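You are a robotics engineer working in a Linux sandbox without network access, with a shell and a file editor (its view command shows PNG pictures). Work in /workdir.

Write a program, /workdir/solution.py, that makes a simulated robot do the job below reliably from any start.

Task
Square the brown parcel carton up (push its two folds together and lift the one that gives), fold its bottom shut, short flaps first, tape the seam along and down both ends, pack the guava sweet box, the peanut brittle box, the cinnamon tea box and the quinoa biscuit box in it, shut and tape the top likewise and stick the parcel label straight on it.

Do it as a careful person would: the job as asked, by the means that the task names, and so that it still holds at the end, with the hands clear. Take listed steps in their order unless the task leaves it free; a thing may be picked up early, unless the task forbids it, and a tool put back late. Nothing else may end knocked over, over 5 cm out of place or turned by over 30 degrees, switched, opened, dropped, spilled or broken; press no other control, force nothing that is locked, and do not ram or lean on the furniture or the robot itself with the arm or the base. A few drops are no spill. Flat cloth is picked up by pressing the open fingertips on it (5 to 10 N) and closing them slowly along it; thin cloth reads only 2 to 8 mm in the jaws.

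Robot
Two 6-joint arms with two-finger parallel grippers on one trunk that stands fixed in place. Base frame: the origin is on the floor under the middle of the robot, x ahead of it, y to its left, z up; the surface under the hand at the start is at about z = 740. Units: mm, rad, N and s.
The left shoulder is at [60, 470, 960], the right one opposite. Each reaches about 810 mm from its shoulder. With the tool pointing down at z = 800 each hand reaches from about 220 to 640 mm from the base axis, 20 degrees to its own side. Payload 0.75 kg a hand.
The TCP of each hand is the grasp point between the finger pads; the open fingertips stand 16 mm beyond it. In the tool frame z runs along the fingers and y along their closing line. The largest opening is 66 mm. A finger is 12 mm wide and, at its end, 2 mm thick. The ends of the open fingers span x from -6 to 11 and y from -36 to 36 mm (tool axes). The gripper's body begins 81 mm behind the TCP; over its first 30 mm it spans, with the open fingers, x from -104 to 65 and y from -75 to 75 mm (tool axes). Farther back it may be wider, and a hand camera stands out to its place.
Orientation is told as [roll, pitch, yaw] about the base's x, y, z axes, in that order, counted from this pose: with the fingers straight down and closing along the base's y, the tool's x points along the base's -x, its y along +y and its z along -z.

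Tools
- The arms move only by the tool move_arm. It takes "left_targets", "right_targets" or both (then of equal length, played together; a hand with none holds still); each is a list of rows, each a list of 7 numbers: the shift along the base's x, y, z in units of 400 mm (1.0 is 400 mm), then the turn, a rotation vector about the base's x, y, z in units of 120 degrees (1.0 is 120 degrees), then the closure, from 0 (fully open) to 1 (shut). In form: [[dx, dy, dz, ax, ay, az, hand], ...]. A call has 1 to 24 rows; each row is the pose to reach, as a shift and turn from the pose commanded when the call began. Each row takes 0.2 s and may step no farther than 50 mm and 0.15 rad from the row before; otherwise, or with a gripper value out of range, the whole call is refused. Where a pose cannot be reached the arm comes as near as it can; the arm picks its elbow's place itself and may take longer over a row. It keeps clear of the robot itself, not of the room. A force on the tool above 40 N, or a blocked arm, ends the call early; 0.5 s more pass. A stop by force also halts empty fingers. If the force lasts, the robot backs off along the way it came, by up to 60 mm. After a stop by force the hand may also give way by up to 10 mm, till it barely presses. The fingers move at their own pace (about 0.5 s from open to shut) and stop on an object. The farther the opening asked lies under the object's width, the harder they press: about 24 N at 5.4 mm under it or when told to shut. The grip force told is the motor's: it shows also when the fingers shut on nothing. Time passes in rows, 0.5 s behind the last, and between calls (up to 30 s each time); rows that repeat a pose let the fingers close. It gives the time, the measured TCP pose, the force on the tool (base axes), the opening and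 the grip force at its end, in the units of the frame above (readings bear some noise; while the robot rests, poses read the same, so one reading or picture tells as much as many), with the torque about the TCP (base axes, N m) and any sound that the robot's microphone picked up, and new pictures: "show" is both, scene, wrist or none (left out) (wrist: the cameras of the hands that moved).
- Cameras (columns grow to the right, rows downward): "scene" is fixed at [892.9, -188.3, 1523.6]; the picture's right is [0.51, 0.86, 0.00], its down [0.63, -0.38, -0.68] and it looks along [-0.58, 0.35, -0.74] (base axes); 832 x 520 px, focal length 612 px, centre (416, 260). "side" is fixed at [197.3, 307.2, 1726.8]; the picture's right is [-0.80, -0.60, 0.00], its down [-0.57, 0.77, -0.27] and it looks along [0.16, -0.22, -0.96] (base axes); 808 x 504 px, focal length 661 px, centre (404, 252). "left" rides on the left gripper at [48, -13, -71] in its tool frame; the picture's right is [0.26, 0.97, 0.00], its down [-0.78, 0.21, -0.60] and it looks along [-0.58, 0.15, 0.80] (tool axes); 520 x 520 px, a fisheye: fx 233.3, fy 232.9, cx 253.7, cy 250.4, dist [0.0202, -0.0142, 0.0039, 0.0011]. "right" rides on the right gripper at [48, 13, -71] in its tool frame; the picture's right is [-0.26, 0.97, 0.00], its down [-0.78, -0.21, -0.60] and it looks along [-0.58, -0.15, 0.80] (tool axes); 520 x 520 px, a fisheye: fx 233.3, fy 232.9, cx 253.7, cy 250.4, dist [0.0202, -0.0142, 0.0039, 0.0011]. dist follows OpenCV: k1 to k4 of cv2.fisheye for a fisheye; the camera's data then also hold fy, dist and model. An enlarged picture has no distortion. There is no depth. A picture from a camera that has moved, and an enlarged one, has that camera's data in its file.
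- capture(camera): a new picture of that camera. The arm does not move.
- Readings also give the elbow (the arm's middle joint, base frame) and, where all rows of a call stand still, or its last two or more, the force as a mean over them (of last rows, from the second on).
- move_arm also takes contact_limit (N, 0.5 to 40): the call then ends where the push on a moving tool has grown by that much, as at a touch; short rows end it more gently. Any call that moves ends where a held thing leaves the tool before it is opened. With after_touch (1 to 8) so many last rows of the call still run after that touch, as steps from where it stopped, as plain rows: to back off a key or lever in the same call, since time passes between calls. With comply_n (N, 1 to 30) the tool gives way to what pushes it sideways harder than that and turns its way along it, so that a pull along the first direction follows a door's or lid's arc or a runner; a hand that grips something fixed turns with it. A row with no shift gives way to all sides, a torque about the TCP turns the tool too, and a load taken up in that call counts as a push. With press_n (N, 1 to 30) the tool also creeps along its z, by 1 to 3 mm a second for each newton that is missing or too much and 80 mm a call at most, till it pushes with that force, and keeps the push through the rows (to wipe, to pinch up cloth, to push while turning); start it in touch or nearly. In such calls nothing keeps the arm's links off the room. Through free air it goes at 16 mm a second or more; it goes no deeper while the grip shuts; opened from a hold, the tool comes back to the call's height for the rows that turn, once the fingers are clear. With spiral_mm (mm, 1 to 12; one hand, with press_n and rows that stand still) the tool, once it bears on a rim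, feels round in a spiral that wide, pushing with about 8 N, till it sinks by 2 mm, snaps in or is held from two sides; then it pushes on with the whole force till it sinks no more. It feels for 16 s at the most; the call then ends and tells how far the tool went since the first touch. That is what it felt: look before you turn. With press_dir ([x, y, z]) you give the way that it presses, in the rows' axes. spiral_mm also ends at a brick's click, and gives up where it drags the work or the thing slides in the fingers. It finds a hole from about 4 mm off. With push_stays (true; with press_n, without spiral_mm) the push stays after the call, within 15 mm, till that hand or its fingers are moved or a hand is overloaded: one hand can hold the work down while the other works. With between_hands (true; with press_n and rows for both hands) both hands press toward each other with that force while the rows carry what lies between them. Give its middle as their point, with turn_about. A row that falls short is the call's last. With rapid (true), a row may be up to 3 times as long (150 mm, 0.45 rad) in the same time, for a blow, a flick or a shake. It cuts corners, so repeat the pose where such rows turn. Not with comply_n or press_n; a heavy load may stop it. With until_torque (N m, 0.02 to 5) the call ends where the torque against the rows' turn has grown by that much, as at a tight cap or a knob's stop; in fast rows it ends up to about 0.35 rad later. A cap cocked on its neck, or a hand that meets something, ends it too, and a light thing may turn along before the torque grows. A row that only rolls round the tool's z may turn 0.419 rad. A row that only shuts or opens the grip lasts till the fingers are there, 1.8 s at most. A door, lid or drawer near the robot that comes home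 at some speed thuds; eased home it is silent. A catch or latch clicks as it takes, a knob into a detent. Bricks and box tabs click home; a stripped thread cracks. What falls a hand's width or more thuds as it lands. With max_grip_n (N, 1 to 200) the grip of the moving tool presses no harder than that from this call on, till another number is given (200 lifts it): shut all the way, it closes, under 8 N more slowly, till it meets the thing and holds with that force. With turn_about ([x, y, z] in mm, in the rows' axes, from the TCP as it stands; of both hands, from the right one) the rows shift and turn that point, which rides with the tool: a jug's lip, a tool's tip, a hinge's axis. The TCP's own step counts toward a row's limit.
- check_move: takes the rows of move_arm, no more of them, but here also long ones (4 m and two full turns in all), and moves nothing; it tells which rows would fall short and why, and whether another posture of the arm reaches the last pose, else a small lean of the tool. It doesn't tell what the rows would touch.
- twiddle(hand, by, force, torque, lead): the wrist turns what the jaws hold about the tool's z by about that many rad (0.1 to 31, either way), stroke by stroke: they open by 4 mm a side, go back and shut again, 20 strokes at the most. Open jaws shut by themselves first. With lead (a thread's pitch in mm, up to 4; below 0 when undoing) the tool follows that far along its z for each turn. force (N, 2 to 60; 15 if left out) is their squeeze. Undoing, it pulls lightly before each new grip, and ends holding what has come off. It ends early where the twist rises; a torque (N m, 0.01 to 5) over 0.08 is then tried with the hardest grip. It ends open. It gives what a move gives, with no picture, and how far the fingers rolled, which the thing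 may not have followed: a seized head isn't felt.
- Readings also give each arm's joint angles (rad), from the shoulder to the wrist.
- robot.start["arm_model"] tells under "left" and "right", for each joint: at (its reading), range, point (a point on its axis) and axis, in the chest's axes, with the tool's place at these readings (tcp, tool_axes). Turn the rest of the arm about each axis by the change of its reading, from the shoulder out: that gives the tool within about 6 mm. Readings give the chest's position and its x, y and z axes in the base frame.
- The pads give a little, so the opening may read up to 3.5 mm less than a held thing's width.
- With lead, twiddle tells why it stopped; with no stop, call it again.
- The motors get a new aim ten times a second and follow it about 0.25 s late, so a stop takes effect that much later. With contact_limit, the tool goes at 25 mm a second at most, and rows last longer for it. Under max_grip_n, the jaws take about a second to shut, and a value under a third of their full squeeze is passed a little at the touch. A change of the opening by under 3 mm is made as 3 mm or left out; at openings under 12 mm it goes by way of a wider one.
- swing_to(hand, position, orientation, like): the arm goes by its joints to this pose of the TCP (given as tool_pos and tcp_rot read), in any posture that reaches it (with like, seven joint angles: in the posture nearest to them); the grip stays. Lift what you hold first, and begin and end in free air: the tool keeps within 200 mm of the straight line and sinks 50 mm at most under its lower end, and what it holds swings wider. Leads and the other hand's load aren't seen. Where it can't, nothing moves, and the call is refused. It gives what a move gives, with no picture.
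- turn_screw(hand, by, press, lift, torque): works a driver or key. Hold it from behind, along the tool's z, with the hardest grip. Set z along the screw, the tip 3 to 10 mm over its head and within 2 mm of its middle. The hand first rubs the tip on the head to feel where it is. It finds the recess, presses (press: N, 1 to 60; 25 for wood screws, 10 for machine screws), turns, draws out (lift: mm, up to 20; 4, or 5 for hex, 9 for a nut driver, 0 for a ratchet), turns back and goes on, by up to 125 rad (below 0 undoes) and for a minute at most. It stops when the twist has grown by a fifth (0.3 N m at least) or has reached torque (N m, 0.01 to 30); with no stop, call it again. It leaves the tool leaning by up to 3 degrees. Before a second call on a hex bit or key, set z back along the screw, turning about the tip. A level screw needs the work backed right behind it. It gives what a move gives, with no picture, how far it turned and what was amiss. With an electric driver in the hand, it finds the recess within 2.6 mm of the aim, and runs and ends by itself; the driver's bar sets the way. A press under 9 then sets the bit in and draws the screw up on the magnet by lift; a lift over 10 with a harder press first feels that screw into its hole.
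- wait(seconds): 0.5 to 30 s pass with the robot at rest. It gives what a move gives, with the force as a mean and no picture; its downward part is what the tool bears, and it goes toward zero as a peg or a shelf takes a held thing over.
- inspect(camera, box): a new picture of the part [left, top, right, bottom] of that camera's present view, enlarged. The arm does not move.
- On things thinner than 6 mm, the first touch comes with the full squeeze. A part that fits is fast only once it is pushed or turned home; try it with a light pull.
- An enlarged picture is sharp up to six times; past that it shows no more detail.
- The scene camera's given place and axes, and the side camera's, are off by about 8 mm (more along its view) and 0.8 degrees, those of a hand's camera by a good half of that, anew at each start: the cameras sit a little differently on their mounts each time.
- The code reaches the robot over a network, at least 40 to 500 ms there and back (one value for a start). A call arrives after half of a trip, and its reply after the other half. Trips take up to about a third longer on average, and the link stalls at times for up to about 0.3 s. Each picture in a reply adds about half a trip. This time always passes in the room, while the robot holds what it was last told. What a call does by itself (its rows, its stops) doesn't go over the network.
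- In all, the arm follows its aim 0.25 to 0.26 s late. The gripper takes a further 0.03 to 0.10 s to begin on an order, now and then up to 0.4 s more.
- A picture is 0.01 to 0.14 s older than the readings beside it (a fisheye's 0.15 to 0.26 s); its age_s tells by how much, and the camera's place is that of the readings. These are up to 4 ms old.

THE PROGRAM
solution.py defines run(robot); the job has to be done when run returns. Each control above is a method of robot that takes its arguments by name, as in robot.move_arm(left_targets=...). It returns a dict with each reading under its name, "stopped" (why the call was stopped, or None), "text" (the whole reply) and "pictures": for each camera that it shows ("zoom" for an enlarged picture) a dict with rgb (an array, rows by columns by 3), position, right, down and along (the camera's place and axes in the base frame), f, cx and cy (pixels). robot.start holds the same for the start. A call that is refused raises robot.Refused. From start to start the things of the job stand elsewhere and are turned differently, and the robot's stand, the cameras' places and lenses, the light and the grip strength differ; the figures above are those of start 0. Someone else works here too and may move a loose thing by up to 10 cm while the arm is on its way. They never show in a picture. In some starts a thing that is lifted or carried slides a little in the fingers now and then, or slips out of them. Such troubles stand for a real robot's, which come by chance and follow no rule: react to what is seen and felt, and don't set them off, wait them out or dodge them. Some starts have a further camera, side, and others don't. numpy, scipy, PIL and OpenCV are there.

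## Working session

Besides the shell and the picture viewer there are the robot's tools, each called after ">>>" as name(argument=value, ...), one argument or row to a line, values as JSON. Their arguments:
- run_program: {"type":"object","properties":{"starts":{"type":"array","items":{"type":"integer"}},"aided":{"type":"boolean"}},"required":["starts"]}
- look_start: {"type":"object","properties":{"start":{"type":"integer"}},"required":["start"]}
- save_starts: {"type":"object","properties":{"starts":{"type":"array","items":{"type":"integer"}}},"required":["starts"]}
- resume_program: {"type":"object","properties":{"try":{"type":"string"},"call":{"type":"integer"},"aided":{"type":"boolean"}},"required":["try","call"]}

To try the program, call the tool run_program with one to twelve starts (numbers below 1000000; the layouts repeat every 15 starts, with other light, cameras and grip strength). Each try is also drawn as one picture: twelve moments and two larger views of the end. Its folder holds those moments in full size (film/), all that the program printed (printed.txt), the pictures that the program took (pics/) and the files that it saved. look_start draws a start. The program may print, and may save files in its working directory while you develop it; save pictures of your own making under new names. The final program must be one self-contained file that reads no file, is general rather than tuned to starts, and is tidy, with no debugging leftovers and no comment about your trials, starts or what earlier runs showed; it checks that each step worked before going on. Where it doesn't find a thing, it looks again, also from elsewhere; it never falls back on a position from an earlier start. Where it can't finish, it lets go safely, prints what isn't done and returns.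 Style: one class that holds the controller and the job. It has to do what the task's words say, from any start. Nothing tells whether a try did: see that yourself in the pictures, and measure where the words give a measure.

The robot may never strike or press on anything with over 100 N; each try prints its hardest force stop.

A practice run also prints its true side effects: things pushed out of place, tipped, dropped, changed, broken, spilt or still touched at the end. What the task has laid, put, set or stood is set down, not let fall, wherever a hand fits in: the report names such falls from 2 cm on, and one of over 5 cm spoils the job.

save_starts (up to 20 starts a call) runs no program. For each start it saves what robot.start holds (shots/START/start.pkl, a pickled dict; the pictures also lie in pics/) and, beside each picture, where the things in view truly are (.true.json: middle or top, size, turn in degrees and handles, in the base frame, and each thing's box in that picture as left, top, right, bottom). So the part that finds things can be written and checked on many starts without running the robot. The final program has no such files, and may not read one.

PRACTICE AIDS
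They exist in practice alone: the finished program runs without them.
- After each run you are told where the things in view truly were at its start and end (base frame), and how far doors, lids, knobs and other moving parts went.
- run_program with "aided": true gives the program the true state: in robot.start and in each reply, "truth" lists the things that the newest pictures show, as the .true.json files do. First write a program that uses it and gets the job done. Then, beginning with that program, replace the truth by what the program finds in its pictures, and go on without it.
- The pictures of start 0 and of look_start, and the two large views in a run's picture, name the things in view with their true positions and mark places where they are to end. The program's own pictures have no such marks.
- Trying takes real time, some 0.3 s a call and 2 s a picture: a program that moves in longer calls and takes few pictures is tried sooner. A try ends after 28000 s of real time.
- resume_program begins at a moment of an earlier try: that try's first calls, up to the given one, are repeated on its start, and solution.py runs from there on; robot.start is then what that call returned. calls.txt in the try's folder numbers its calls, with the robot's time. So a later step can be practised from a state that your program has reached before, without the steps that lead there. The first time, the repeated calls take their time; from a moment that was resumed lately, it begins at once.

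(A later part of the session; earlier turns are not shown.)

View /workdir/v/m.png

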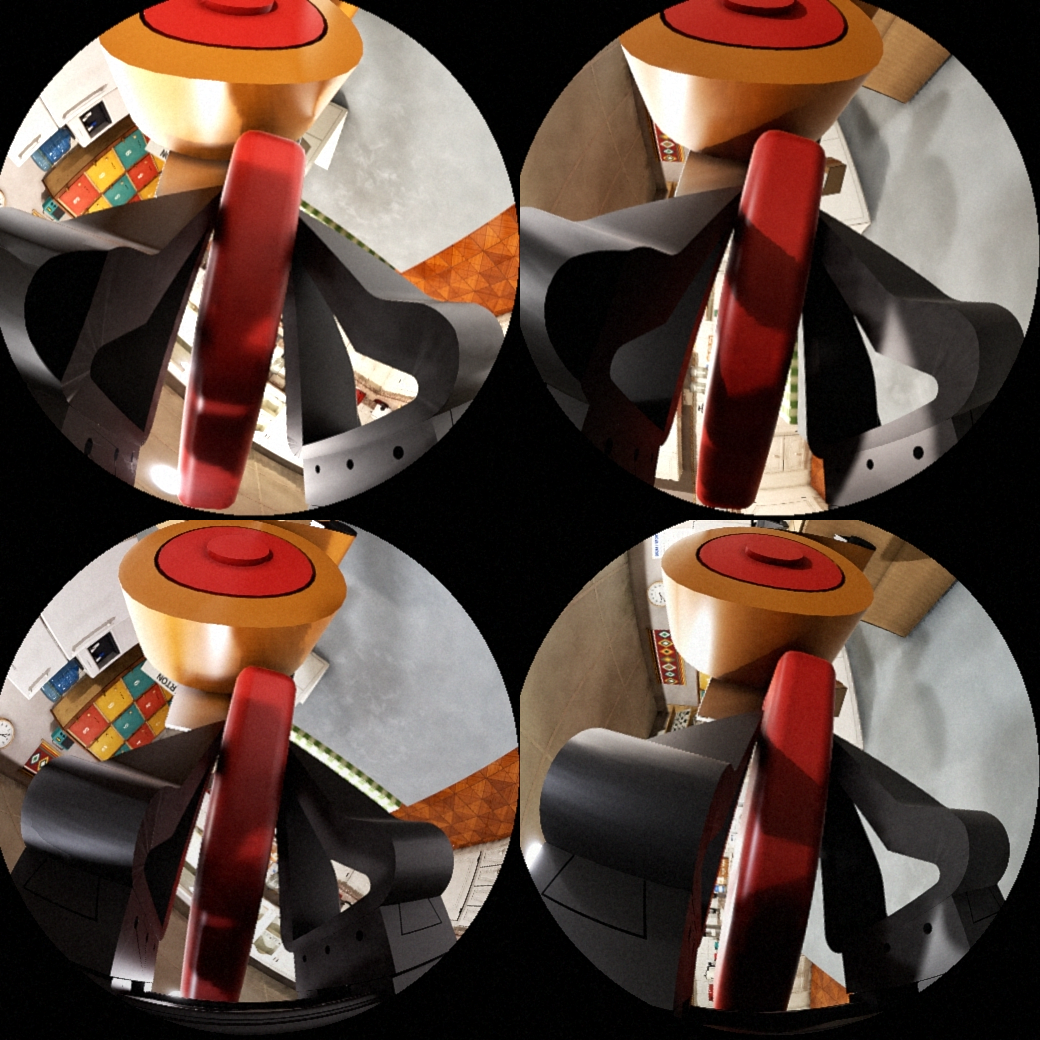

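```bash
cd /workdir; wc -l src/*.py; cat src/00_head.py src/10_control.py
```

```text
  301 src/00_head.py
  456 src/10_control.py
  159 src/15_sight.py
   41 src/20_survey.py
  328 src/30_carton.py
  128 src/40_tape.py
  171 src/50_pack.py
  105 src/60_run.py
 1689 total
"""Square, tape, pack, close and label a parcel carton with two arms.

Lengths are mm, forces N and angles rad unless a name or a docstring says degrees.
A pose is a pair (position, rotation matrix) in the base frame.
"""
import re
from collections import namedtuple
from contextlib import suppress
from itertools import product
from operator import itemgetter

import cv2
import numpy as np
from scipy import ndimage
from scipy.sparse import csgraph
from scipy.spatial.transform import Rotation

HANDS = ("left", "right")
X, Y, Z = np.eye(3)
DOWN = np.diag([-1.0, 1.0, -1.0])
TABLE = 740.0

# Arm: link lengths, joint ranges and the stiffness of the joint servos (N mm / rad).
UPPER_ARM = np.array([59.55, 0.0, 300.0])
UPPER_LENGTH = float(np.linalg.norm(UPPER_ARM))
STRAIGHT = float(np.arctan2(UPPER_ARM[0], UPPER_ARM[2]))
FOREARM, HAND_LENGTH, FINGERTIP = 300.0, 199.8, 16.0
JOINT_RANGE = np.array([[-3.05, 3.05], [-1.81, 1.22], [0.04, 3.10],
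                        [-3.05, 3.05], [-1.83, 2.19], [-3.05, 3.05]])
STIFFNESS = np.array([86.0, 330.0, 220.0, 48.0, 105.0, 30.0]) * 1e3
# The arm's weight, lumped at elbow, wrist and tool; the share of it that sags each joint and that
# comes back as friction; and the joints' friction without load (N mm).
WEIGHTS = np.array([8.0, 7.7, 3.7])
SAG, DRAG, FRICTION = np.array([[0, 0.9, 0.5, 0.4, 0.4, 0], [0, 0.42, 0, 0, 0, 0], [130, 1400, 1600, 100, 450, 80]])
OPEN, SHUT = 0.0, 1.0
TIP = np.array([3.0, 0.0, FINGERTIP])
# Balls that enclose a finger (beside its pad) and the rest of the hand: x, y, z in the tool frame, radius.
FINGER_BALLS = np.array([[3, 1, 13, 4], [3, 3, 5, 7], [2, 7, -8, 10], [1, 10, -20, 13], [1, 14, -33, 16],
                         [0, 18, -56, 22]], float)
HAND_BALLS = np.array([[x, y, -87, 21] for x in (-7, 7) for y in (-58, -29, 29, 58)]
                      + [[0, 73, -72, 7], [0, -73, -72, 7], [0, 0, -115, 38], [0, 0, -155, 34], [0, 0, -200, 34],
                         [50, 0, -75, 18], [-45, 0, -125, 20], [-82, 0, -125, 32]], float)

CAMERA = np.array([48.0, 0.0, -71.0])
# Poses to look from at the start: x, y, z, lean, the way it leans and the hand's turn about the upright (degrees).
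TOUR = {"left": [(330, 330, 1060, 0, 0, 0), (400, 600, 930, 0, 0, 0), (330, 560, 960, 35, -70, -40),
                 (420, 430, 930, 25, 180, -100), (470, 280, 900, 20, -60, -130), (400, 150, 920, 40, -70, -60),
                 (480, 200, 900, 30, 0, 10), (440, 380, 920, 25, 80, 80), (340, 250, 1000, 10, 180, 30)],
        "right": [(330, -260, 1040, 0, 0, 0), (350, -130, 920, 0, 0, 0), (440, -100, 930, 35, 40, 60),
                  (480, -200, 900, 20, 100, 130), (400, -280, 900, 30, 90, 90), (330, -330, 930, 20, 180, 30),
                  (450, -260, 900, 25, -40, -50), (400, -180, 900, 15, 180, -20), (330, -200, 1000, 15, 60, 40)]}

GOODS = {"guava sweet box": (80, 50, 38), "peanut brittle box": (75, 45, 35),
         "cinnamon tea box": (70, 50, 40), "quinoa biscuit box": (80, 45, 36)}
BOARD, CARTON_FLOOR = 9.0, 8.0
# How the left hand may hold a box that it packs: its lean (degrees), the end it faces and its shift from the middle.
PACKING_FORMS = ((10, 1, 12), (10, -1, 12))
# Hue and its tolerance (degrees) and least saturation; the label is white.
COLOURS = {"carton": (38, 17, 0.2), "gun": (0, 13, 0.3), "label": None,
           "guava sweet box": (324, 20, 0.17), "peanut brittle box": (34, 14, 0.45),
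           "cinnamon tea box": (105, 30, 0.3), "quinoa biscuit box": (214, 20, 0.3)}

# Carton: x runs across the seam, away from the robot, and y along it, to the left.
# A place is (x, y, degrees). STATION is where both hands reach all flaps and both ends of the seam.
STATION = np.array([415.0, 258.0, -12.0])
PACKING = np.array([430.0, 328.0, -12.0])
FLAPS = {"left": (0, 1), "right": (0, -1), "far": (1, 0), "near": (-1, 0)}
FLAP = 76.0
# How far the carton moves to the right as it opens.
DRIFT = 25.0
UPRIGHT, INVERTED = 103.0, 177.0
# Angle of a flap (degrees), how far from its crease a fingertip pushes it, and the force a long flap takes.
FLAP_ARC = ((0, 62, 2), (10, 61, 6), (20, 60, 7), (30, 58, 6), (45, 56, 5), (60, 53, 4), (75, 51, 3), (90, 49, 3))
# Angle of a long flap that is led by its corner, and the force on it across and down.
BEND_ARC = ((0, 0, 12), (10, 4, 13), (20, 5, 12), (30, 3, 11), (45, 1, 9), (60, 0, 7), (72, 0, 8))
# Where the creased flaps come to rest (degrees).
SHORT_REST, LONG_REST = 73, 50

# Tape gun: x runs from the middle of the handle toward the roller, z along the roll's axle.
GUN_GRASP, GUN_HUB, GUN_ROLLER = np.array([[36, 0, 29], [124, 28, 55], [230, -32, 29]])
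GUN_BALLS = np.array([[151, 28, 29, 34], [97, 28, 29, 34], [124, 55, 29, 34], [124, 1, 29, 34], [230, -32, 41, 17],
                      [230, -32, 17, 17], [190, -9, 29, 30]], float)
# How it hangs in the hand: the grasp's shift along x and z, and its droop and twist (degrees).
GUN_HOLD = np.array([-4.0, -2.0, 53.0, 0.0])
GUN_WEIGHT = 3.5
# The label's height on its feeder, and how far from the seam its middle is to lie.
LABEL_HEIGHT, LABEL_SPOT = 75.0, -33.0

Step = namedtuple("Step", "p R grip push joints", defaults=(None,) * 5)
Step.__doc__ = """A waypoint of one hand. None keeps the last value; push is the force that the hand is
to exert there; with joints (True or a posture) the way there is straight in joint space."""

Box = namedtuple("Box", "centre axes half")

Held = namedtuple("Held", "name width least down origin")
Held.__doc__ = """A thing in a hand: the opening it reads and under which it is gone, the way that is down
for it in the tool frame, and the waypoints it was taken by."""

Trouble = RuntimeError
first = itemgetter(0)


def vec(*values):
    return np.array(values, float)


def unit(v):
    v = np.asarray(v, float)
    return v / np.linalg.norm(v, axis=-1, keepdims=True)


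def turn(axis, degrees):
    return Rotation.from_rotvec(unit(axis) * np.radians(degrees)).as_matrix()


def rotvec(R):
    return Rotation.from_matrix(R).as_rotvec()


def from_rotvec(v):
    return Rotation.from_rotvec(v).as_matrix()


def heading(degrees):
    return vec(np.cos(np.radians(degrees)), np.sin(np.radians(degrees)), 0.0)


def bearing(v):
    return float(np.degrees(np.arctan2(v[1], v[0])))


def wrap(degrees, period=360.0):
    return (degrees + period / 2) % period - period / 2


def leaning(toward, degrees):
    """The direction that leans from straight down toward a level direction."""
    return unit(toward) * np.sin(np.radians(degrees)) - Z * np.cos(np.radians(degrees))


def tool_axes(z, x=None, y=None):
    """The tool orientation with the fingers along z and its x or y as near as can be to the one given."""
    z = unit(z)
    if x is not None:
        x = unit(x - z * (z @ x))
        return np.stack([x, np.cross(z, x), z], 1)
    y = unit(y - z * (z @ y))
    return np.stack([np.cross(y, z), y, z], 1)


def slanted(lean, way, roll):
    """The tool orientation that leans toward a bearing; with no roll the camera is on the upper side."""
    return turn(Z, way) @ turn(Y, -lean) @ turn(Z, roll + 180) @ DOWN


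def about(axis, angle):
    c, s = np.cos(angle), np.sin(angle)
    R = np.eye(3)
    i, j = (axis + 1) % 3, (axis + 2) % 3
    R[i, i], R[i, j], R[j, i], R[j, j] = c, -s, s, c
    return R


def side_of(hand):
    return -1.0 if hand == "left" else 1.0


def within_range(q, margin=0.0):
    return q is not None and bool(np.all(q > JOINT_RANGE[:, 0] + margin) and np.all(q < JOINT_RANGE[:, 1] - margin))


def shortest_way(postures, free):
    """The shortest chain from the first posture to the second whose legs are all free; None if none is found."""
    postures, checked = np.array(postures), set()
    cost = np.linalg.norm((postures[:, None] - postures) * vec(2, 2, 1.5, 1, 1, 0.5), axis=2) + 0.2
    for _ in range(1500):
        following, chain = csgraph.dijkstra(cost, indices=1, return_predecessors=True)[1], [0]
        if following[0] < 0:
            break
        while chain[-1] != 1:
            chain.append(following[chain[-1]])
        for i, j in zip(chain, chain[1:]):
            if (i, j) not in checked and not free(postures[i], postures[j]):
                cost[i, j] = cost[j, i] = np.inf
                break
            checked.add((i, j))
        else:
            return list(postures[chain])
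    return None


def reaching(point, R, spot=TIP, **more):
    """The waypoint that brings a spot of the tool frame, the fingertips unless told, to a point."""
    return Step(point - R @ spot, R, **more)


def level_box(centre, yaw, size):
    return Box(np.asarray(centre, float), turn(Z, yaw), np.asarray(size, float) / 2)


def distance_to(boxes, points):
    """How far each of some points is from the nearest of some boxes; less than 0 inside one."""
    d = np.array([np.abs((points - box.centre) @ box.axes) - box.half for box in boxes])
    return (np.linalg.norm(np.maximum(d, 0), axis=-1) + np.minimum(d.max(-1), 0)).min(0)


def project(view, points):
    """Pixel coordinates (pixel middles at whole numbers) of points in a view."""
    d = (np.asarray(points, float) - view["p"]) @ view["R"]
    if view["dist"] is None:
        scale = 1 / np.maximum(d[..., 2], 1e-6)
    else:
        r = np.hypot(d[..., 0], d[..., 1]) + 1e-9
        angle = np.arctan2(r, d[..., 2])
        scale = angle * np.polyval([*view["dist"][::-1], 1.0], np.minimum(angle, 1.7) ** 2) / r
    return view["centre"] + view["focal"] * d[..., :2] * scale[..., None]


def camera_rays(view, pixels):
    """Unit rays through pixels, in the camera's own axes."""
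    m = (np.asarray(pixels, float) - view["centre"]) / view["focal"]
    if view["dist"] is None:
        return unit(np.concatenate([m, np.ones_like(m[..., :1])], -1))
    r = np.linalg.norm(m, axis=-1, keepdims=True) + 1e-9
    angle = r
    for _ in range(8):
        angle = r / np.polyval([*view["dist"][::-1], 1.0], angle ** 2)
    return np.concatenate([np.sin(angle) * m / r, np.cos(angle)], -1)


def placed(place, points):
    """Points of a thing's own frame, whose origin is on the table, in the base frame."""
    return vec(place[0], place[1], TABLE) + points @ about(2, np.radians(place[2])).T


def bounds(place, shape):
    """The upright box that encloses a shape and reaches down to the table."""
    low, high = shape.min((0, 1)) * vec(1, 1, 0), shape.max((0, 1))
    return level_box(placed(place, (low + high) / 2), place[2], high - low)


def sheet(corner, side, other):
    """The outline of a parallelogram. A shape is an array of such outlines."""
    f = np.linspace(0, 1, 6, endpoint=False)[:, None]
    return corner + np.vstack([f * side, side + f * other, other + (1 - f) * side, (1 - f) * other])


def block(low, high):
    low, high = vec(*low), vec(*high)
    edges = np.diag(high - low)
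    return np.array([sheet(corner, sign * edges[i - 1], sign * edges[i - 2])
                     for i in range(3) for corner, sign in ((low, 1), (high, -1))])


def tube_shape(angle, length=253.0):
    """The carton lying, with its walls at an angle (degrees); cut short, its far end is shut."""
    c, s = np.cos(np.radians(angle)), np.sin(np.radians(angle))
    corner, floor, wall, out = vec(-126.5, 110 + 75 * c, 4), -220 * Y, vec(0, -150 * c, 150 * s), vec(0, 4 * s, 4 * c)
    return np.array([sheet(corner + shift - side / 70, length * X, side * 36 / 35) for shift, side in
                     ((-4 * Z, floor), (wall + 4 * Z, floor), (out, wall), (floor - out, wall))]
                    + [sheet(corner + length * X, wall, floor)] * (length < 253))


def on_flap(flap, angle, radius, along=0.0):
    """A point of a flap's outer face, from the middle of the rim, and that face's normal."""
    out = vec(*FLAPS[flap], 0)
    c, s = np.cos(np.radians(angle)), np.sin(np.radians(angle))
    crease = out * vec(77, 112, 0) - 3.5 * abs(out[1]) * Z + along * np.abs(np.cross(Z, out))
    normal = c * out + s * Z
    return crease + radius * (c * Z - s * out) + 2 * normal, normal


def standing_shape(height, left, right, far, near):
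    """The carton standing, with the angles (degrees) of its upper flaps."""
    faces = list(block((-79, -114, 0), (79, 114, height)))
    for flap, angle in zip(FLAPS, (left, right, far, near)):
        half = 74 if flap in HANDS else 110
        corner, edge, end = (on_flap(flap, angle, *where)[0] for where in ((0, -half), (FLAP, -half), (0, half)))
        faces.append(sheet(corner + height * Z, edge - corner, end - corner))
    return np.array(faces)


def goods_shape(name, foot):
    length, width, height = GOODS[name]
    return block((-length / 2, -width / 2, foot), (length / 2, width / 2, foot + height))


def label_shape(height):
    return sheet(vec(-57, -38, height), 114 * X, 76 * Y)[None]


def gun_in_hand(hold):
    """The gun's origin and axes in the tool frame."""
    axes = turn(Y, -hold[2]) @ turn(X, 180) @ turn(Z, hold[3])
    return -axes @ (GUN_GRASP + vec(hold[0], 0, hold[1])), axes


GUN_HANDLE = block((-64, -10.5, 15), (64, 10.5, 43.5))
BULK = {"gun": [GUN_HANDLE, block((64, -26, 0), (180, 82, 58)), block((170, -45, 0), (243, 20, 58))],
        "label": [label_shape(LABEL_HEIGHT), block((-33, -55, 0), (85, 55, LABEL_HEIGHT))]}

class ParcelPacker:
    def __init__(self, robot):
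        self.robot = robot
        self.reading = robot.start
        self.zero = {h: np.zeros(6) for h in HANDS}
        self.shift = {h: np.zeros(3) for h in HANDS}
        self.mount = {h: np.zeros(6) for h in HANDS}
        self.grip = {h: OPEN for h in HANDS}
        self.push = {h: np.zeros(3) for h in HANDS}
        self.slack = {h: np.zeros(6) for h in HANDS}
        self.trim = {h: np.zeros(6) for h in HANDS}
        self.aim = {h: self.joints(h) for h in HANDS}
        self.command = {h: self.read_pose(h) for h in HANDS}
        self.synced = {h: False for h in HANDS}
        self.load = {h: np.zeros((0, 4)) for h in HANDS}
        self.tint = {h: np.ones(3) for h in HANDS}
        self.places, self.shapes = {}, {}
        self.rim, self.hold, self.holding, self.packed, self.trail = 0.0, GUN_HOLD, {}, [], []
        self.label_form, self.squeezed, self.table_edge = None, False, 0.0
        self.things = {"table": [level_box((800, 0, TABLE - 200), 0, (1200, 3000, 400))],
                       "stand": [level_box((-24, 0, 733), 0, (420, 1200, 200))]}
        self.keep_off(625.0)

    # ------------------------------------------------------------------ kinematics

    def shoulder(self, hand):
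        return vec(60.0, -470.0 * side_of(hand), 960.0) + self.shift[hand]

    def arm_chain(self, hand, q):
        """Points on and directions of the six joint axes, and the tool's pose."""
        s = side_of(hand)
        waist = about(2, s * q[0])
        elbow = self.shoulder(hand) + waist @ about(1, q[1]) @ UPPER_ARM
< truncated lines 345-509 >
...ft * min(1.0, 49 / (np.linalg.norm(shift) + 1e-9))
                last_R = from_rotvec(spin * min(1.0, 0.147 / (np.linalg.norm(spin) + 1e-9))) @ last_R
                targets[h + "_targets"].append(
                    [*map(float, (last_p - p0) / 400), *map(float, rotvec(last_R @ R0.T) / np.radians(120)), float(grip)])
            ends[h] = (last_p, last_R), slack
        reply = self.call("move_arm", **targets, **options)
        stop = reply["stopped"] or "out of reach" * ("out of reach" in reply["text"])
        row = re.search(r"in row (\d+)", stop)
        rows = {h: path[:max(1, int(row[1])) if row else None] for h, path in rows.items()}
        self.trail.append({h: [(self.aim[h], self.grip[h], self.push[h]), *path] for h, path in rows.items()})
        for h, path in rows.items():
            self.aim[h], self.grip[h], self.push[h] = path[-1]
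            self.command[h], self.slack[h] = (self.read_pose(h), 0 * ends[h][1]) if stop else ends[h]
            self.synced[h] &= not stop
        for h, held in self.holding.items():
            if self.width(h) < held.least or f"({h} hand): the held thing left" in stop:
                self.lose(h)
                raise Trouble(f"the {held.name} has slipped from the {h} hand")
        if stop and "the held thing left" not in stop:
            for h in rows:
                self.aim[h], self.push[h] = self.joints(h), np.zeros(3)
            raise Trouble(f"a move was cut short ({stop})")
        return len(next(iter(rows.values())))

    def forget(self, hand):
        """The way that a hand has come is not to be gone back."""
        self.trail = [{h: path for h, path in rows.items() if h != hand} for rows in self.trail if set(rows) != {hand}]

    def sync(self, hand):
        """In free air: makes the robot's commanded pose known exactly."""
        if self.synced[hand]:
            return
        q = self.motor_aim(hand, self.aim[hand], self.slack[hand], self.push[hand])
        p, R = self.motor_pose(hand, q)
        try:
            self.call("swing_to", hand=hand, position=p.tolist(), like=np.insert(q, 2, 0.0).tolist(),
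                      orientation=Rotation.from_matrix(R @ DOWN).as_euler("xyz").tolist())
        except Trouble:
            return
        self.command[hand], self.synced[hand] = (p, R), True

    # ------------------------------------------------------------------ clearance

    def balls(self, hand, q, grip, fingers=True, loaded=True):
        """Balls (x, y, z, radius) that enclose an arm and what it holds."""
        points, _, p, R = self.arm_chain(hand, q)
        finger = FINGER_BALLS[0 if fingers else 4:] + vec(0, 33 * (1 - grip), 0, 0)
        tool = np.vstack([finger, finger * vec(1, -1, 1, 1), HAND_BALLS] + [self.load[hand]] * loaded)
        links = [[*(a + (b - a) * f), 34] for a, b in (points[1:3], points[2:4]) for f in (0.4, 0.6, 0.8, 1.0)]
        return np.vstack([np.c_[p + tool[:, :3] @ R.T, tool[:, 3]], links])

    def keep_off(self, x):
        """Marks the table beyond the work as taken."""
        self.things["background"] = [level_box((x + 300, 250, 900), 0, (600, 500, 450))]

    def clearances(self, hand, q, grip=None, skip=(), fingers=True):
        """How near an arm in a posture comes to each known thing, to the other arm, and to tilting its load over."""
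        mine = self.balls(hand, q, self.grip[hand] if grip is None else grip, fingers)
        gaps = {name: (distance_to(boxes, mine[:, :3]) - mine[:, 3]).min()
                for name, boxes in self.things.items() if name not in skip}
        base = level_box(self.shoulder(hand) - 60 * Z, 0, (170, 170, 170))
        gaps["shoulder"] = (distance_to([base], mine[:-8, :3]) - mine[:-8, 3]).min()
        if hand in self.holding:
            gaps["tilt"] = -80 - 200 * self.forward(hand, q)[1][2] @ self.holding[hand].down
        other = HANDS[hand == "left"]
        if other not in skip:
            its = self.balls(other, self.aim[other], self.grip[other])
            gaps[other] = (np.linalg.norm(mine[:, None, :3] - its[:, :3], axis=2) - mine[:, 3:] - its[:, 3]).min()
        return gaps

    def postures(self, hand, steps, samples=3):
        """For each posture of the wrist in which some waypoints can be followed, the postures on the way."""
        plain = self.inverse(hand, steps[0].p, steps[0].R)
        if plain is None:
            return
        flipped = np.r_[plain[:3], wrap(plain[3] + np.pi, 2 * np.pi), -plain[4], wrap(plain[5] + np.pi, 2 * np.pi)]
        for start in filter(within_range, (plain, flipped)):
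            way = [start]
            for step in steps[1:]:
                more = self.trace(hand, way[-1], step, np.linspace(0, 1, samples + 1)[1:])
                if more is None:
                    break
                way += more
            else:
                yield np.array(way)

    def ease(self, hand, steps):
        """How far (in mm, more or less) a way stays from the arm's limits, and its postures."""
        best = -np.inf, -np.inf, None
        for way in self.postures(hand, steps):
            limits = np.minimum(way - JOINT_RANGE[:, 0], JOINT_RANGE[:, 1] - way).min()
            stretch = (UPPER_LENGTH + FOREARM) * (1 - np.cos((way[:, 2].min() - STRAIGHT) / 2))
            margin = min(150 * limits, stretch + 3, 150 * (np.abs(way[:, 4]).min() - 0.1), 40.0)
            merit = min(margin, 20) - 2 * np.abs(way[0] - self.aim[hand] * (hand in self.holding))[3:].max()
            best = max(best, (merit, margin, way), key=first)
        return best[1:]

    def room(self, hand, steps, skip=(), grip=None, fingers=False, beat=-np.inf):
        """How far a way stays from the arm's limits and from other things; only the first if that's under beat."""
        score, way = self.ease(hand, steps)
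        if score <= beat:
            return score
        return min(score, *(min(self.clearances(hand, q, grip, skip, fingers).values()) for q in way[::-2]))

    def roomiest(self, hand, path, forms, enough=15.0, beat=-3.0, **more):
        """The first form in which a path has enough room, else the one in which it has most; and that room."""
        best = beat, None
        for form in forms:
            best = max(best, (self.room(hand, path(form), beat=best[0], **more), form), key=first)
            if best[0] >= enough:
                break
        return best

    def choose(self, hand, path, forms, enough=15.0, **more):
        """The waypoints of a path in its roomiest form."""
        form = self.roomiest(hand, path, forms, enough, **more)[1]
        if form is None:
            raise Trouble(f"the {hand} hand has no room for its next move")
        return path(form)

    def route(self, hand, step, skip=(), then=()):
        """Waypoints of a short way through free air to a pose from which further ones can be followed."""
        way = self.ease(hand, [step, *then])[1]
        if way is None:
            raise Trouble(f"the {hand} hand cannot reach {np.round(step.p)}")
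        grip, dice = min(self.grip[hand], self.grip[hand] if step.grip is None else step.grip), np.random.default_rng(0)

        def gaps(q):
            return vec(*self.clearances(hand, q, grip, skip).values())

        def clear(q):
            """The room that is asked for grows with the distance from the two ends."""
            p = self.forward(hand, q)[0]
            wanted = np.min([room - 2 + widening * np.linalg.norm(p - end) for end, room in funnels], 0)
            return np.all(gaps(q) >= np.minimum(wanted, 30))

        def free(a, b):
            fractions = dice.permutation(np.linspace(0, 1, 3 + int(np.abs(b - a).max() / 0.035)))
            return all(clear(a + (b - a) * f) for f in fractions)

        ends, stops = [self.aim[hand], way[0]], [self.inverse(hand, vec(300, -400 * side_of(hand), 1150), DOWN)]
        funnels = [(self.forward(hand, q)[0], gaps(q)) for q in ends]
        for q in ends:
            p, R = self.forward(hand, q)
            inward = unit((self.shoulder(hand) - p) * vec(1, 1, 0))
            found = (self.inverse(hand, p + up * Z + back * way, R, q) for way in (inward, -R[:, 2])
                     for up, back in ((30, 0), (0, 40), (60, 0), (110, 0), (180, 0), (260, 0), (110, 70), (200, 120)))
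            stops += filter(within_range, found)
        for count, widening in ((0, 0.25), (100, 0.25), (300, 0.15), (500, 0.0)):
            more = [a + (b - a) * dice.random(6) + dice.normal(0, 0.1 + count / 1500, 6)
                    for a, b in dice.choice(ends + stops, (count, 2))]
            way = shortest_way(ends + [q for q in stops + more if within_range(q, 0.03) and clear(q)], free)
            if way:
                leg = way[-2] - way[-1]
                slowing = [way[-1] + leg * rest / np.abs(leg).max() for rest in (0.1, 0.05, 0.02) if rest < np.abs(leg).max()]
                return [Step(grip=step.grip, joints=q) for q in (*np.repeat(way[1:-1], 2, 0), *slowing, way[-1])]
        raise Trouble(f"the {hand} hand finds no free way to {np.round(step.p)}")

    def travel(self, hand, steps, skip=()):
        """Goes through free air to the first of some waypoints, ready to follow the others."""
        self.trim[hand], self.push[hand] = np.zeros(6), GUN_WEIGHT * Z * self.has(hand, "gun")
        self.sync(hand)
        try:
            self.move(**{hand: self.route(hand, steps[0], skip, steps[1:])}, dwell=2)
        finally:
            self.forget(hand)
        if np.abs(self.aim[hand] - self.joints(hand)).max() > 0.3:
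            self.aim[hand], self.synced[hand] = self.joints(hand), False
            raise Trouble(f"the {hand} arm has come into another posture")
        self.trim[hand] = np.clip(self.aim[hand] - self.joints(hand), -0.02, 0.02) * (1 if hand in self.holding else 0.4)

    def settle(self, hand, before, step):
        """In free air: comes from one waypoint to another again and again, till the hand arrives where it is sent."""
        for _ in range(5):
            self.move(**{hand: [before, step]}, pace=8, dwell=2)
            if np.abs(self.lag(hand) * vec(0.5, 0.5, 1)).max() < 0.8:
                return
            if self.lag(hand)[2] > 9:
                raise Trouble(f"the {hand} hand has come down on something")
            self.trim[hand] = self.trim[hand] + self.aim[hand] - self.joints(hand)

    def feel_table(self, hand, above, down):
        """Presses the fingertips on the table, and corrects the arm's height by where they come to rest."""
        self.move(**{hand: [above, down._replace(push=-5 * Z)]}, pace=8, dwell=3)
        if abs(self.lag(hand)[2]) < 5:
            self.shift[hand] = self.shift[hand] - self.lag(hand)[2] * Z
        self.move(**{hand: above._replace(push=0 * Z)}, pace=8)

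    # ------------------------------------------------------------------ cameras

    def look(self, hand):
        """A picture of a hand's camera, placed where that camera truly is."""
        picture = self.call("capture", camera=hand)["pictures"][hand]
        p, R = self.read_pose(hand)
        u, _, vt = np.linalg.svd(np.stack([picture[k] for k in ("right", "down", "along")], 1))
        view = dict(hand=hand, rgb=picture["rgb"], q=self.read_joints(hand),
                    on_tool=(R.T @ (picture["position"] - p), R.T @ u @ vt),
                    focal=vec(picture["f"], picture["fy"]), centre=vec(picture["cx"], picture["cy"]) - 0.5,
                    dist=list(picture["dist"]),
                    arms=[(h, self.read_joints(h), 1 - self.width(h) / 66) for h in HANDS])
        return self.place(view)

    def place(self, view):
        p, R = self.forward(view["hand"], view["q"] + self.zero[view["hand"]])
        mount = self.mount[view["hand"]]
        view["tool"] = p, R
        view["p"] = p + R @ (view["on_tool"][0] + mount[:3])
        view["R"] = R @ from_rotvec(mount[3:]) @ view["on_tool"][1]
        return view

    def calibrate(self, views):
        """Fits the joints' zero points and the cameras' mounts to the features that the views share.
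        The tool's position is taken to read true straight ahead of each shoulder."""
        sift, found = cv2.SIFT_create(1800, contrastThreshold=0.02), []
        for view in views:
            grey = cv2.resize(cv2.cvtColor(view["rgb"], cv2.COLOR_RGB2GRAY), None, fx=2, fy=2,
                              interpolation=cv2.INTER_CUBIC)
            keys, marks = sift.detectAndCompute(grey, None)
            pixels = (np.array([k.pt for k in keys]) - 0.75) / 2
            found.append((pixels, camera_rays(view, pixels), np.sqrt(marks / marks.sum(1, keepdims=True))))
        views_a, views_b, rays_a, rays_b = [], [], [], []
        for i, (pixels, rays, marks) in enumerate(found):
            for j, (pixels_j, rays_j, marks_j) in enumerate(found[:i]):
                if np.linalg.norm(views[i]["p"] - views[j]["p"]) < 25:
                    continue
                likeness = marks @ marks_j.T
                best = likeness.argmax(1)
                gaps = np.sqrt(np.maximum(2 - 2 * np.partition(likeness, -2, axis=1)[:, -2:], 1e-6))
                good = np.flatnonzero((gaps[:, 1] < 0.75 * gaps[:, 0])
                                      & (likeness.argmax(0)[best] == np.arange(len(best)))
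                                      & (np.linalg.norm(pixels - pixels_j[best], axis=1) > 4))
                views_a += [i] * len(good)
                views_b += [j] * len(good)
                rays_a.append(rays[good])
                rays_b.append(rays_j[best[good]])
        rays_a, rays_b, views_a, views_b = np.vstack(rays_a), np.vstack(rays_b), np.array(views_a), np.array(views_b)
        spread = np.tile(np.r_[np.radians([0.4, 0.4, 0.4, 2, 2, 2]), 3, 3, 3, np.radians([0.4, 0.4, 0.4])], 2)

        ahead = {h: self.inverse(h, self.shoulder(h) + vec(380, 0, -110), DOWN) for h in HANDS}

        def misfit(x):
            for h, part in zip(HANDS, (x * spread).reshape(2, 12)):
                self.zero[h], self.mount[h] = part[:6], part[6:]
                self.shift[h] = self.forward(h, ahead[h])[0] - self.forward(h, ahead[h] + self.zero[h])[0]
            places, axes = (np.array([self.place(v)[k] for v in views]) for k in "pR")
            a = np.einsum("nij,nj->ni", axes[views_a], rays_a)
            b = np.einsum("nij,nj->ni", axes[views_b], rays_b)
            base = unit(places[views_b] - places[views_a])
            na, nb = np.cross(base, a), np.cross(base, b)
            return (na * b).sum(1) / np.sqrt((na ** 2).sum(1) + (nb ** 2).sum(1) + 1e-4)

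        x = np.zeros(24)
        for scale in (0.06, 0.04, 0.03, 0.02, 0.015, 0.01, 0.007, 0.005, 0.003, 0.002, 0.002, 0.002, 0.002):
            r = misfit(x)
            J = np.stack([(misfit(x + 1e-3 * e) - r) / 1e-3 for e in np.eye(24)], 1)
            weight = 0.3 / (1 + (r / scale) ** 2) ** 2 / scale ** 2
            x = x - np.linalg.solve(J.T @ (J * weight[:, None]) + np.eye(24), J.T @ (weight * r) + x)
        return int((np.abs(misfit(x)) < 0.003).sum())
```

```bash
cd /workdir; sed -n 26,215p src/10_control.py
```

```text
    def shoulder(self, hand):
        return vec(60.0, -470.0 * side_of(hand), 960.0) + self.shift[hand]

    def arm_chain(self, hand, q):
        """Points on and directions of the six joint axes, and the tool's pose."""
        s = side_of(hand)
        waist = about(2, s * q[0])
        elbow = self.shoulder(hand) + waist @ about(1, q[1]) @ UPPER_ARM
        fore = waist @ about(1, q[1] + q[2] - np.pi / 2)
        wrist = elbow + FOREARM * fore[:, 0]
        rolled = fore @ about(0, s * q[3])
        last = rolled @ about(1, q[4]) @ about(0, s * q[5])
        points = np.array([self.shoulder(hand), self.shoulder(hand), elbow, wrist, wrist, wrist])
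        axes = np.array([s * Z, waist[:, 1], waist[:, 1], s * fore[:, 0], rolled[:, 1], s * last[:, 0]])
        return points, axes, wrist + HAND_LENGTH * last[:, 0], last @ about(1, np.pi / 2)

    def forward(self, hand, q):
        return self.arm_chain(hand, q)[2:]

    def jacobian(self, hand, q):
        points, axes, p, _ = self.arm_chain(hand, q)
        return np.vstack([np.cross(axes, p - points).T, axes.T])

    def inverse(self, hand, p, R, near=None):
        """Elbow-up joint angles for a pose (nearest to a posture, else with the least forearm roll)."""
        s = side_of(hand)
        w = p - HAND_LENGTH * R[:, 2] - self.shoulder(hand)
        upper, reach = UPPER_LENGTH, np.linalg.norm(w)
        if not 60 < reach < upper + FOREARM - 0.2:
            return None
        waist = np.arctan2(w[1], w[0])
        lift = (np.arctan2(np.hypot(w[0], w[1]), w[2]) - STRAIGHT
                - np.arccos((upper ** 2 + reach ** 2 - FOREARM ** 2) / (2 * upper * reach)))
        bend = np.pi + STRAIGHT - np.arccos((upper ** 2 + FOREARM ** 2 - reach ** 2) / (2 * upper * FOREARM))
        M = (about(2, waist) @ about(1, lift + bend - np.pi / 2)).T @ R @ about(1, -np.pi / 2)
        postures = []
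        for f in (1, -1):
            q = vec(s * waist, lift, bend, s * np.arctan2(f * M[1, 0], -f * M[2, 0]),
                    f * np.arccos(np.clip(M[0, 0], -1, 1)), s * np.arctan2(f * M[0, 1], f * M[0, 2]))
            if near is not None:
                q[[3, 5]] += 2 * np.pi * np.round((near - q)[[3, 5]] / (2 * np.pi))
            postures.append(q)
        return min(postures, key=lambda q: abs(q[3]) if near is None else np.abs(q - near).sum())

    def motor_pose(self, hand, q):
        """The pose that the robot reads at some motor angles."""
        p, R = self.forward(hand, q)
        return p - self.shift[hand], R

    # ------------------------------------------------------------------ readings

    def call(self, name, **arguments):
        try:
            reply = getattr(self.robot, name)(**arguments)
        except self.robot.Refused as refusal:
            raise Trouble(f"the robot refuses a call ({refusal})") from None
        if "left_tool_pos" in reply:
            self.reading = reply
        return reply

    def read_pose(self, hand):
        angles = self.reading[hand + "_tcp_rot"]
        return vec(*self.reading[hand + "_tool_pos"]), Rotation.from_euler("xyz", angles).as_matrix() @ DOWN

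    def read_joints(self, hand):
        q = vec(*self.reading[hand + "_joint angles"])[[0, 1, 3, 4, 5, 6]]
        for _ in range(2):
            p, R = self.motor_pose(hand, q)
            told_p, told_R = self.read_pose(hand)
            J = self.jacobian(hand, q) * vec(1, 1, 1, 200, 200, 200)[:, None]
            gap = np.r_[told_p - p, 200 * rotvec(told_R @ R.T)]
            q = q + np.linalg.solve(J.T @ J + 400 * np.eye(6), J.T @ gap)
        return q

    def joints(self, hand):
        return self.read_joints(hand) + self.zero[hand]

    def pose(self, hand):
        """Where the tool truly is."""
        return self.forward(hand, self.joints(hand))

    def aimed(self, hand):
        """Where the tool was last sent."""
        return self.forward(hand, self.aim[hand])

    def lag(self, hand):
        return self.pose(hand)[0] - self.aimed(hand)[0]

    def width(self, hand):
        return self.reading[hand + "_grip_width"]

    def has(self, hand, name):
        return hand in self.holding and self.holding[hand].name == name

    # ------------------------------------------------------------------ motion

    def motor_aim(self, hand, q, slack, push):
        """The motor angles that bring the joints to q against sag, friction and a force on the tool."""
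        points, axes, p, _ = self.arm_chain(hand, q)
        weight = sum(np.cross(axes, lump - points)[:, 2] * force * (np.arange(6) < carriers)
                     for lump, force, carriers in zip((points[2], points[3], p), WEIGHTS, (2, 3, 6)))
        torque = self.jacobian(hand, q)[:3].T @ push + SAG * weight + (FRICTION + DRAG * np.abs(weight)) * slack
        return q - self.zero[hand] + torque / STIFFNESS + self.trim[hand]

    def trace(self, hand, q, step, fractions):
        """The postures at some fractions of the way from q to a waypoint; None if one is out of reach."""
        p0, R0 = self.forward(hand, q)
        p1 = p0 if step.p is None else step.p
        R1 = R0 if step.R is None else step.R
        if step.joints is not None:
            goal = self.inverse(hand, p1, R1) if step.joints is True else step.joints
            return [q + (goal - q) * f for f in fractions] if within_range(goal) else None
        spin, way = rotvec(R1 @ R0.T), []
        for f in fractions:
            q = self.inverse(hand, p0 + (p1 - p0) * f, from_rotvec(spin * f) @ R0, q)
            if not within_range(q):
                return None
            way.append(q)
        return way

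    def plan(self, paths, pace, spin):
        """Cuts the waypoints of one or both hands into rows of (posture, grip, push)."""
        rows = {h: [(self.aim[h], self.grip[h], self.push[h])] for h in paths}
        for i in range(max(map(len, paths.values()))):
            steps = {h: path[i] if i < len(path) else Step() for h, path in paths.items()}
            count = 1
            for h, step in steps.items():
                q, _, push = rows[h][-1]
                way = self.trace(h, q, step, np.linspace(0, 1, 9))
                if way is None:
                    raise Trouble(f"the {h} hand cannot reach {np.round(step.p if step.p is not None else 0)}")
                for a, b in zip(way, way[1:]):
                    (pa, Ra), (pb, Rb) = self.forward(h, a), self.forward(h, b)
                    count = max(count, 8 * np.linalg.norm(pb - pa) / pace, 8 * np.abs(b - a).max() / 0.25,
                                8 * np.linalg.norm(rotvec(Rb @ Ra.T)) / spin)
                if step.push is not None:
                    count = max(count, np.linalg.norm(step.push - push) / 4)
            fractions = np.linspace(0, 1, int(np.ceil(count - 1e-3)) + 1)[1:]
            for h, step in steps.items():
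                q, grip, push = rows[h][-1]
                way = self.trace(h, q, step, fractions)
                if way is None:
                    raise Trouble(f"the {h} hand cannot follow its way")
                end = push if step.push is None else step.push
                rows[h] += [(q, grip if step.grip is None else step.grip, push + (end - push) * f)
                            for q, f in zip(way, fractions)]
        return {h: r[1:] for h, r in rows.items()}

    def move(self, left=None, right=None, pace=30.0, spin=0.11, dwell=0, **options):
        """Moves along waypoints at pace mm and spin rad a row. Raises Trouble if it is stopped."""
        paths = {h: [p] if isinstance(p, Step) else list(p) for h, p in zip(HANDS, (left, right)) if p is not None}
        rows = self.plan(paths, pace, spin)
        rows = {h: r + r[-1:] * dwell for h, r in rows.items()}
        self.play_all(rows, options)

    def play_all(self, rows, options):
        total, done = len(next(iter(rows.values()))), 0
        size = int(np.ceil(total / np.ceil(total / 22)))
        while done < total:
            done += self.play({h: r[done:done + size] for h, r in rows.items()}, options)

    def play(self, rows, options):
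        """Makes one call of some rows, and tells how many of them are done."""
        targets, ends = {}, {}
        for h, path in rows.items():
            (p0, R0), q0, slack = self.command[h], self.aim[h], self.slack[h]
            last_p, last_R = p0, R0
            targets[h + "_targets"] = []
            for q, grip, push in path:
                slack, q0 = np.clip(slack + (q - q0) / 0.003, -1, 1), q
                p, R = self.motor_pose(h, self.motor_aim(h, q, slack, push))
                shift, spin = p - last_p, rotvec(R @ last_R.T)
                last_p = last_p + shift * min(1.0, 49 / (np.linalg.norm(shift) + 1e-9))
                last_R = from_rotvec(spin * min(1.0, 0.147 / (np.linalg.norm(spin) + 1e-9))) @ last_R
                targets[h + "_targets"].append(
                    [*map(float, (last_p - p0) / 400), *map(float, rotvec(last_R @ R0.T) / np.radians(120)), float(grip)])
            ends[h] = (last_p, last_R), slack
        reply = self.call("move_arm", **targets, **options)
        stop = reply["stopped"] or "out of reach" * ("out of reach" in reply["text"])
        row = re.search(r"in row (\d+)", stop)
        rows = {h: path[:max(1, int(row[1])) if row else None] for h, path in rows.items()}
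        self.trail.append({h: [(self.aim[h], self.grip[h], self.push[h]), *path] for h, path in rows.items()})
        for h, path in rows.items():
            self.aim[h], self.grip[h], self.push[h] = path[-1]
            self.command[h], self.slack[h] = (self.read_pose(h), 0 * ends[h][1]) if stop else ends[h]
            self.synced[h] &= not stop
        for h, held in self.holding.items():
            if self.width(h) < held.least or f"({h} hand): the held thing left" in stop:
                self.lose(h)
                raise Trouble(f"the {held.name} has slipped from the {h} hand")
```

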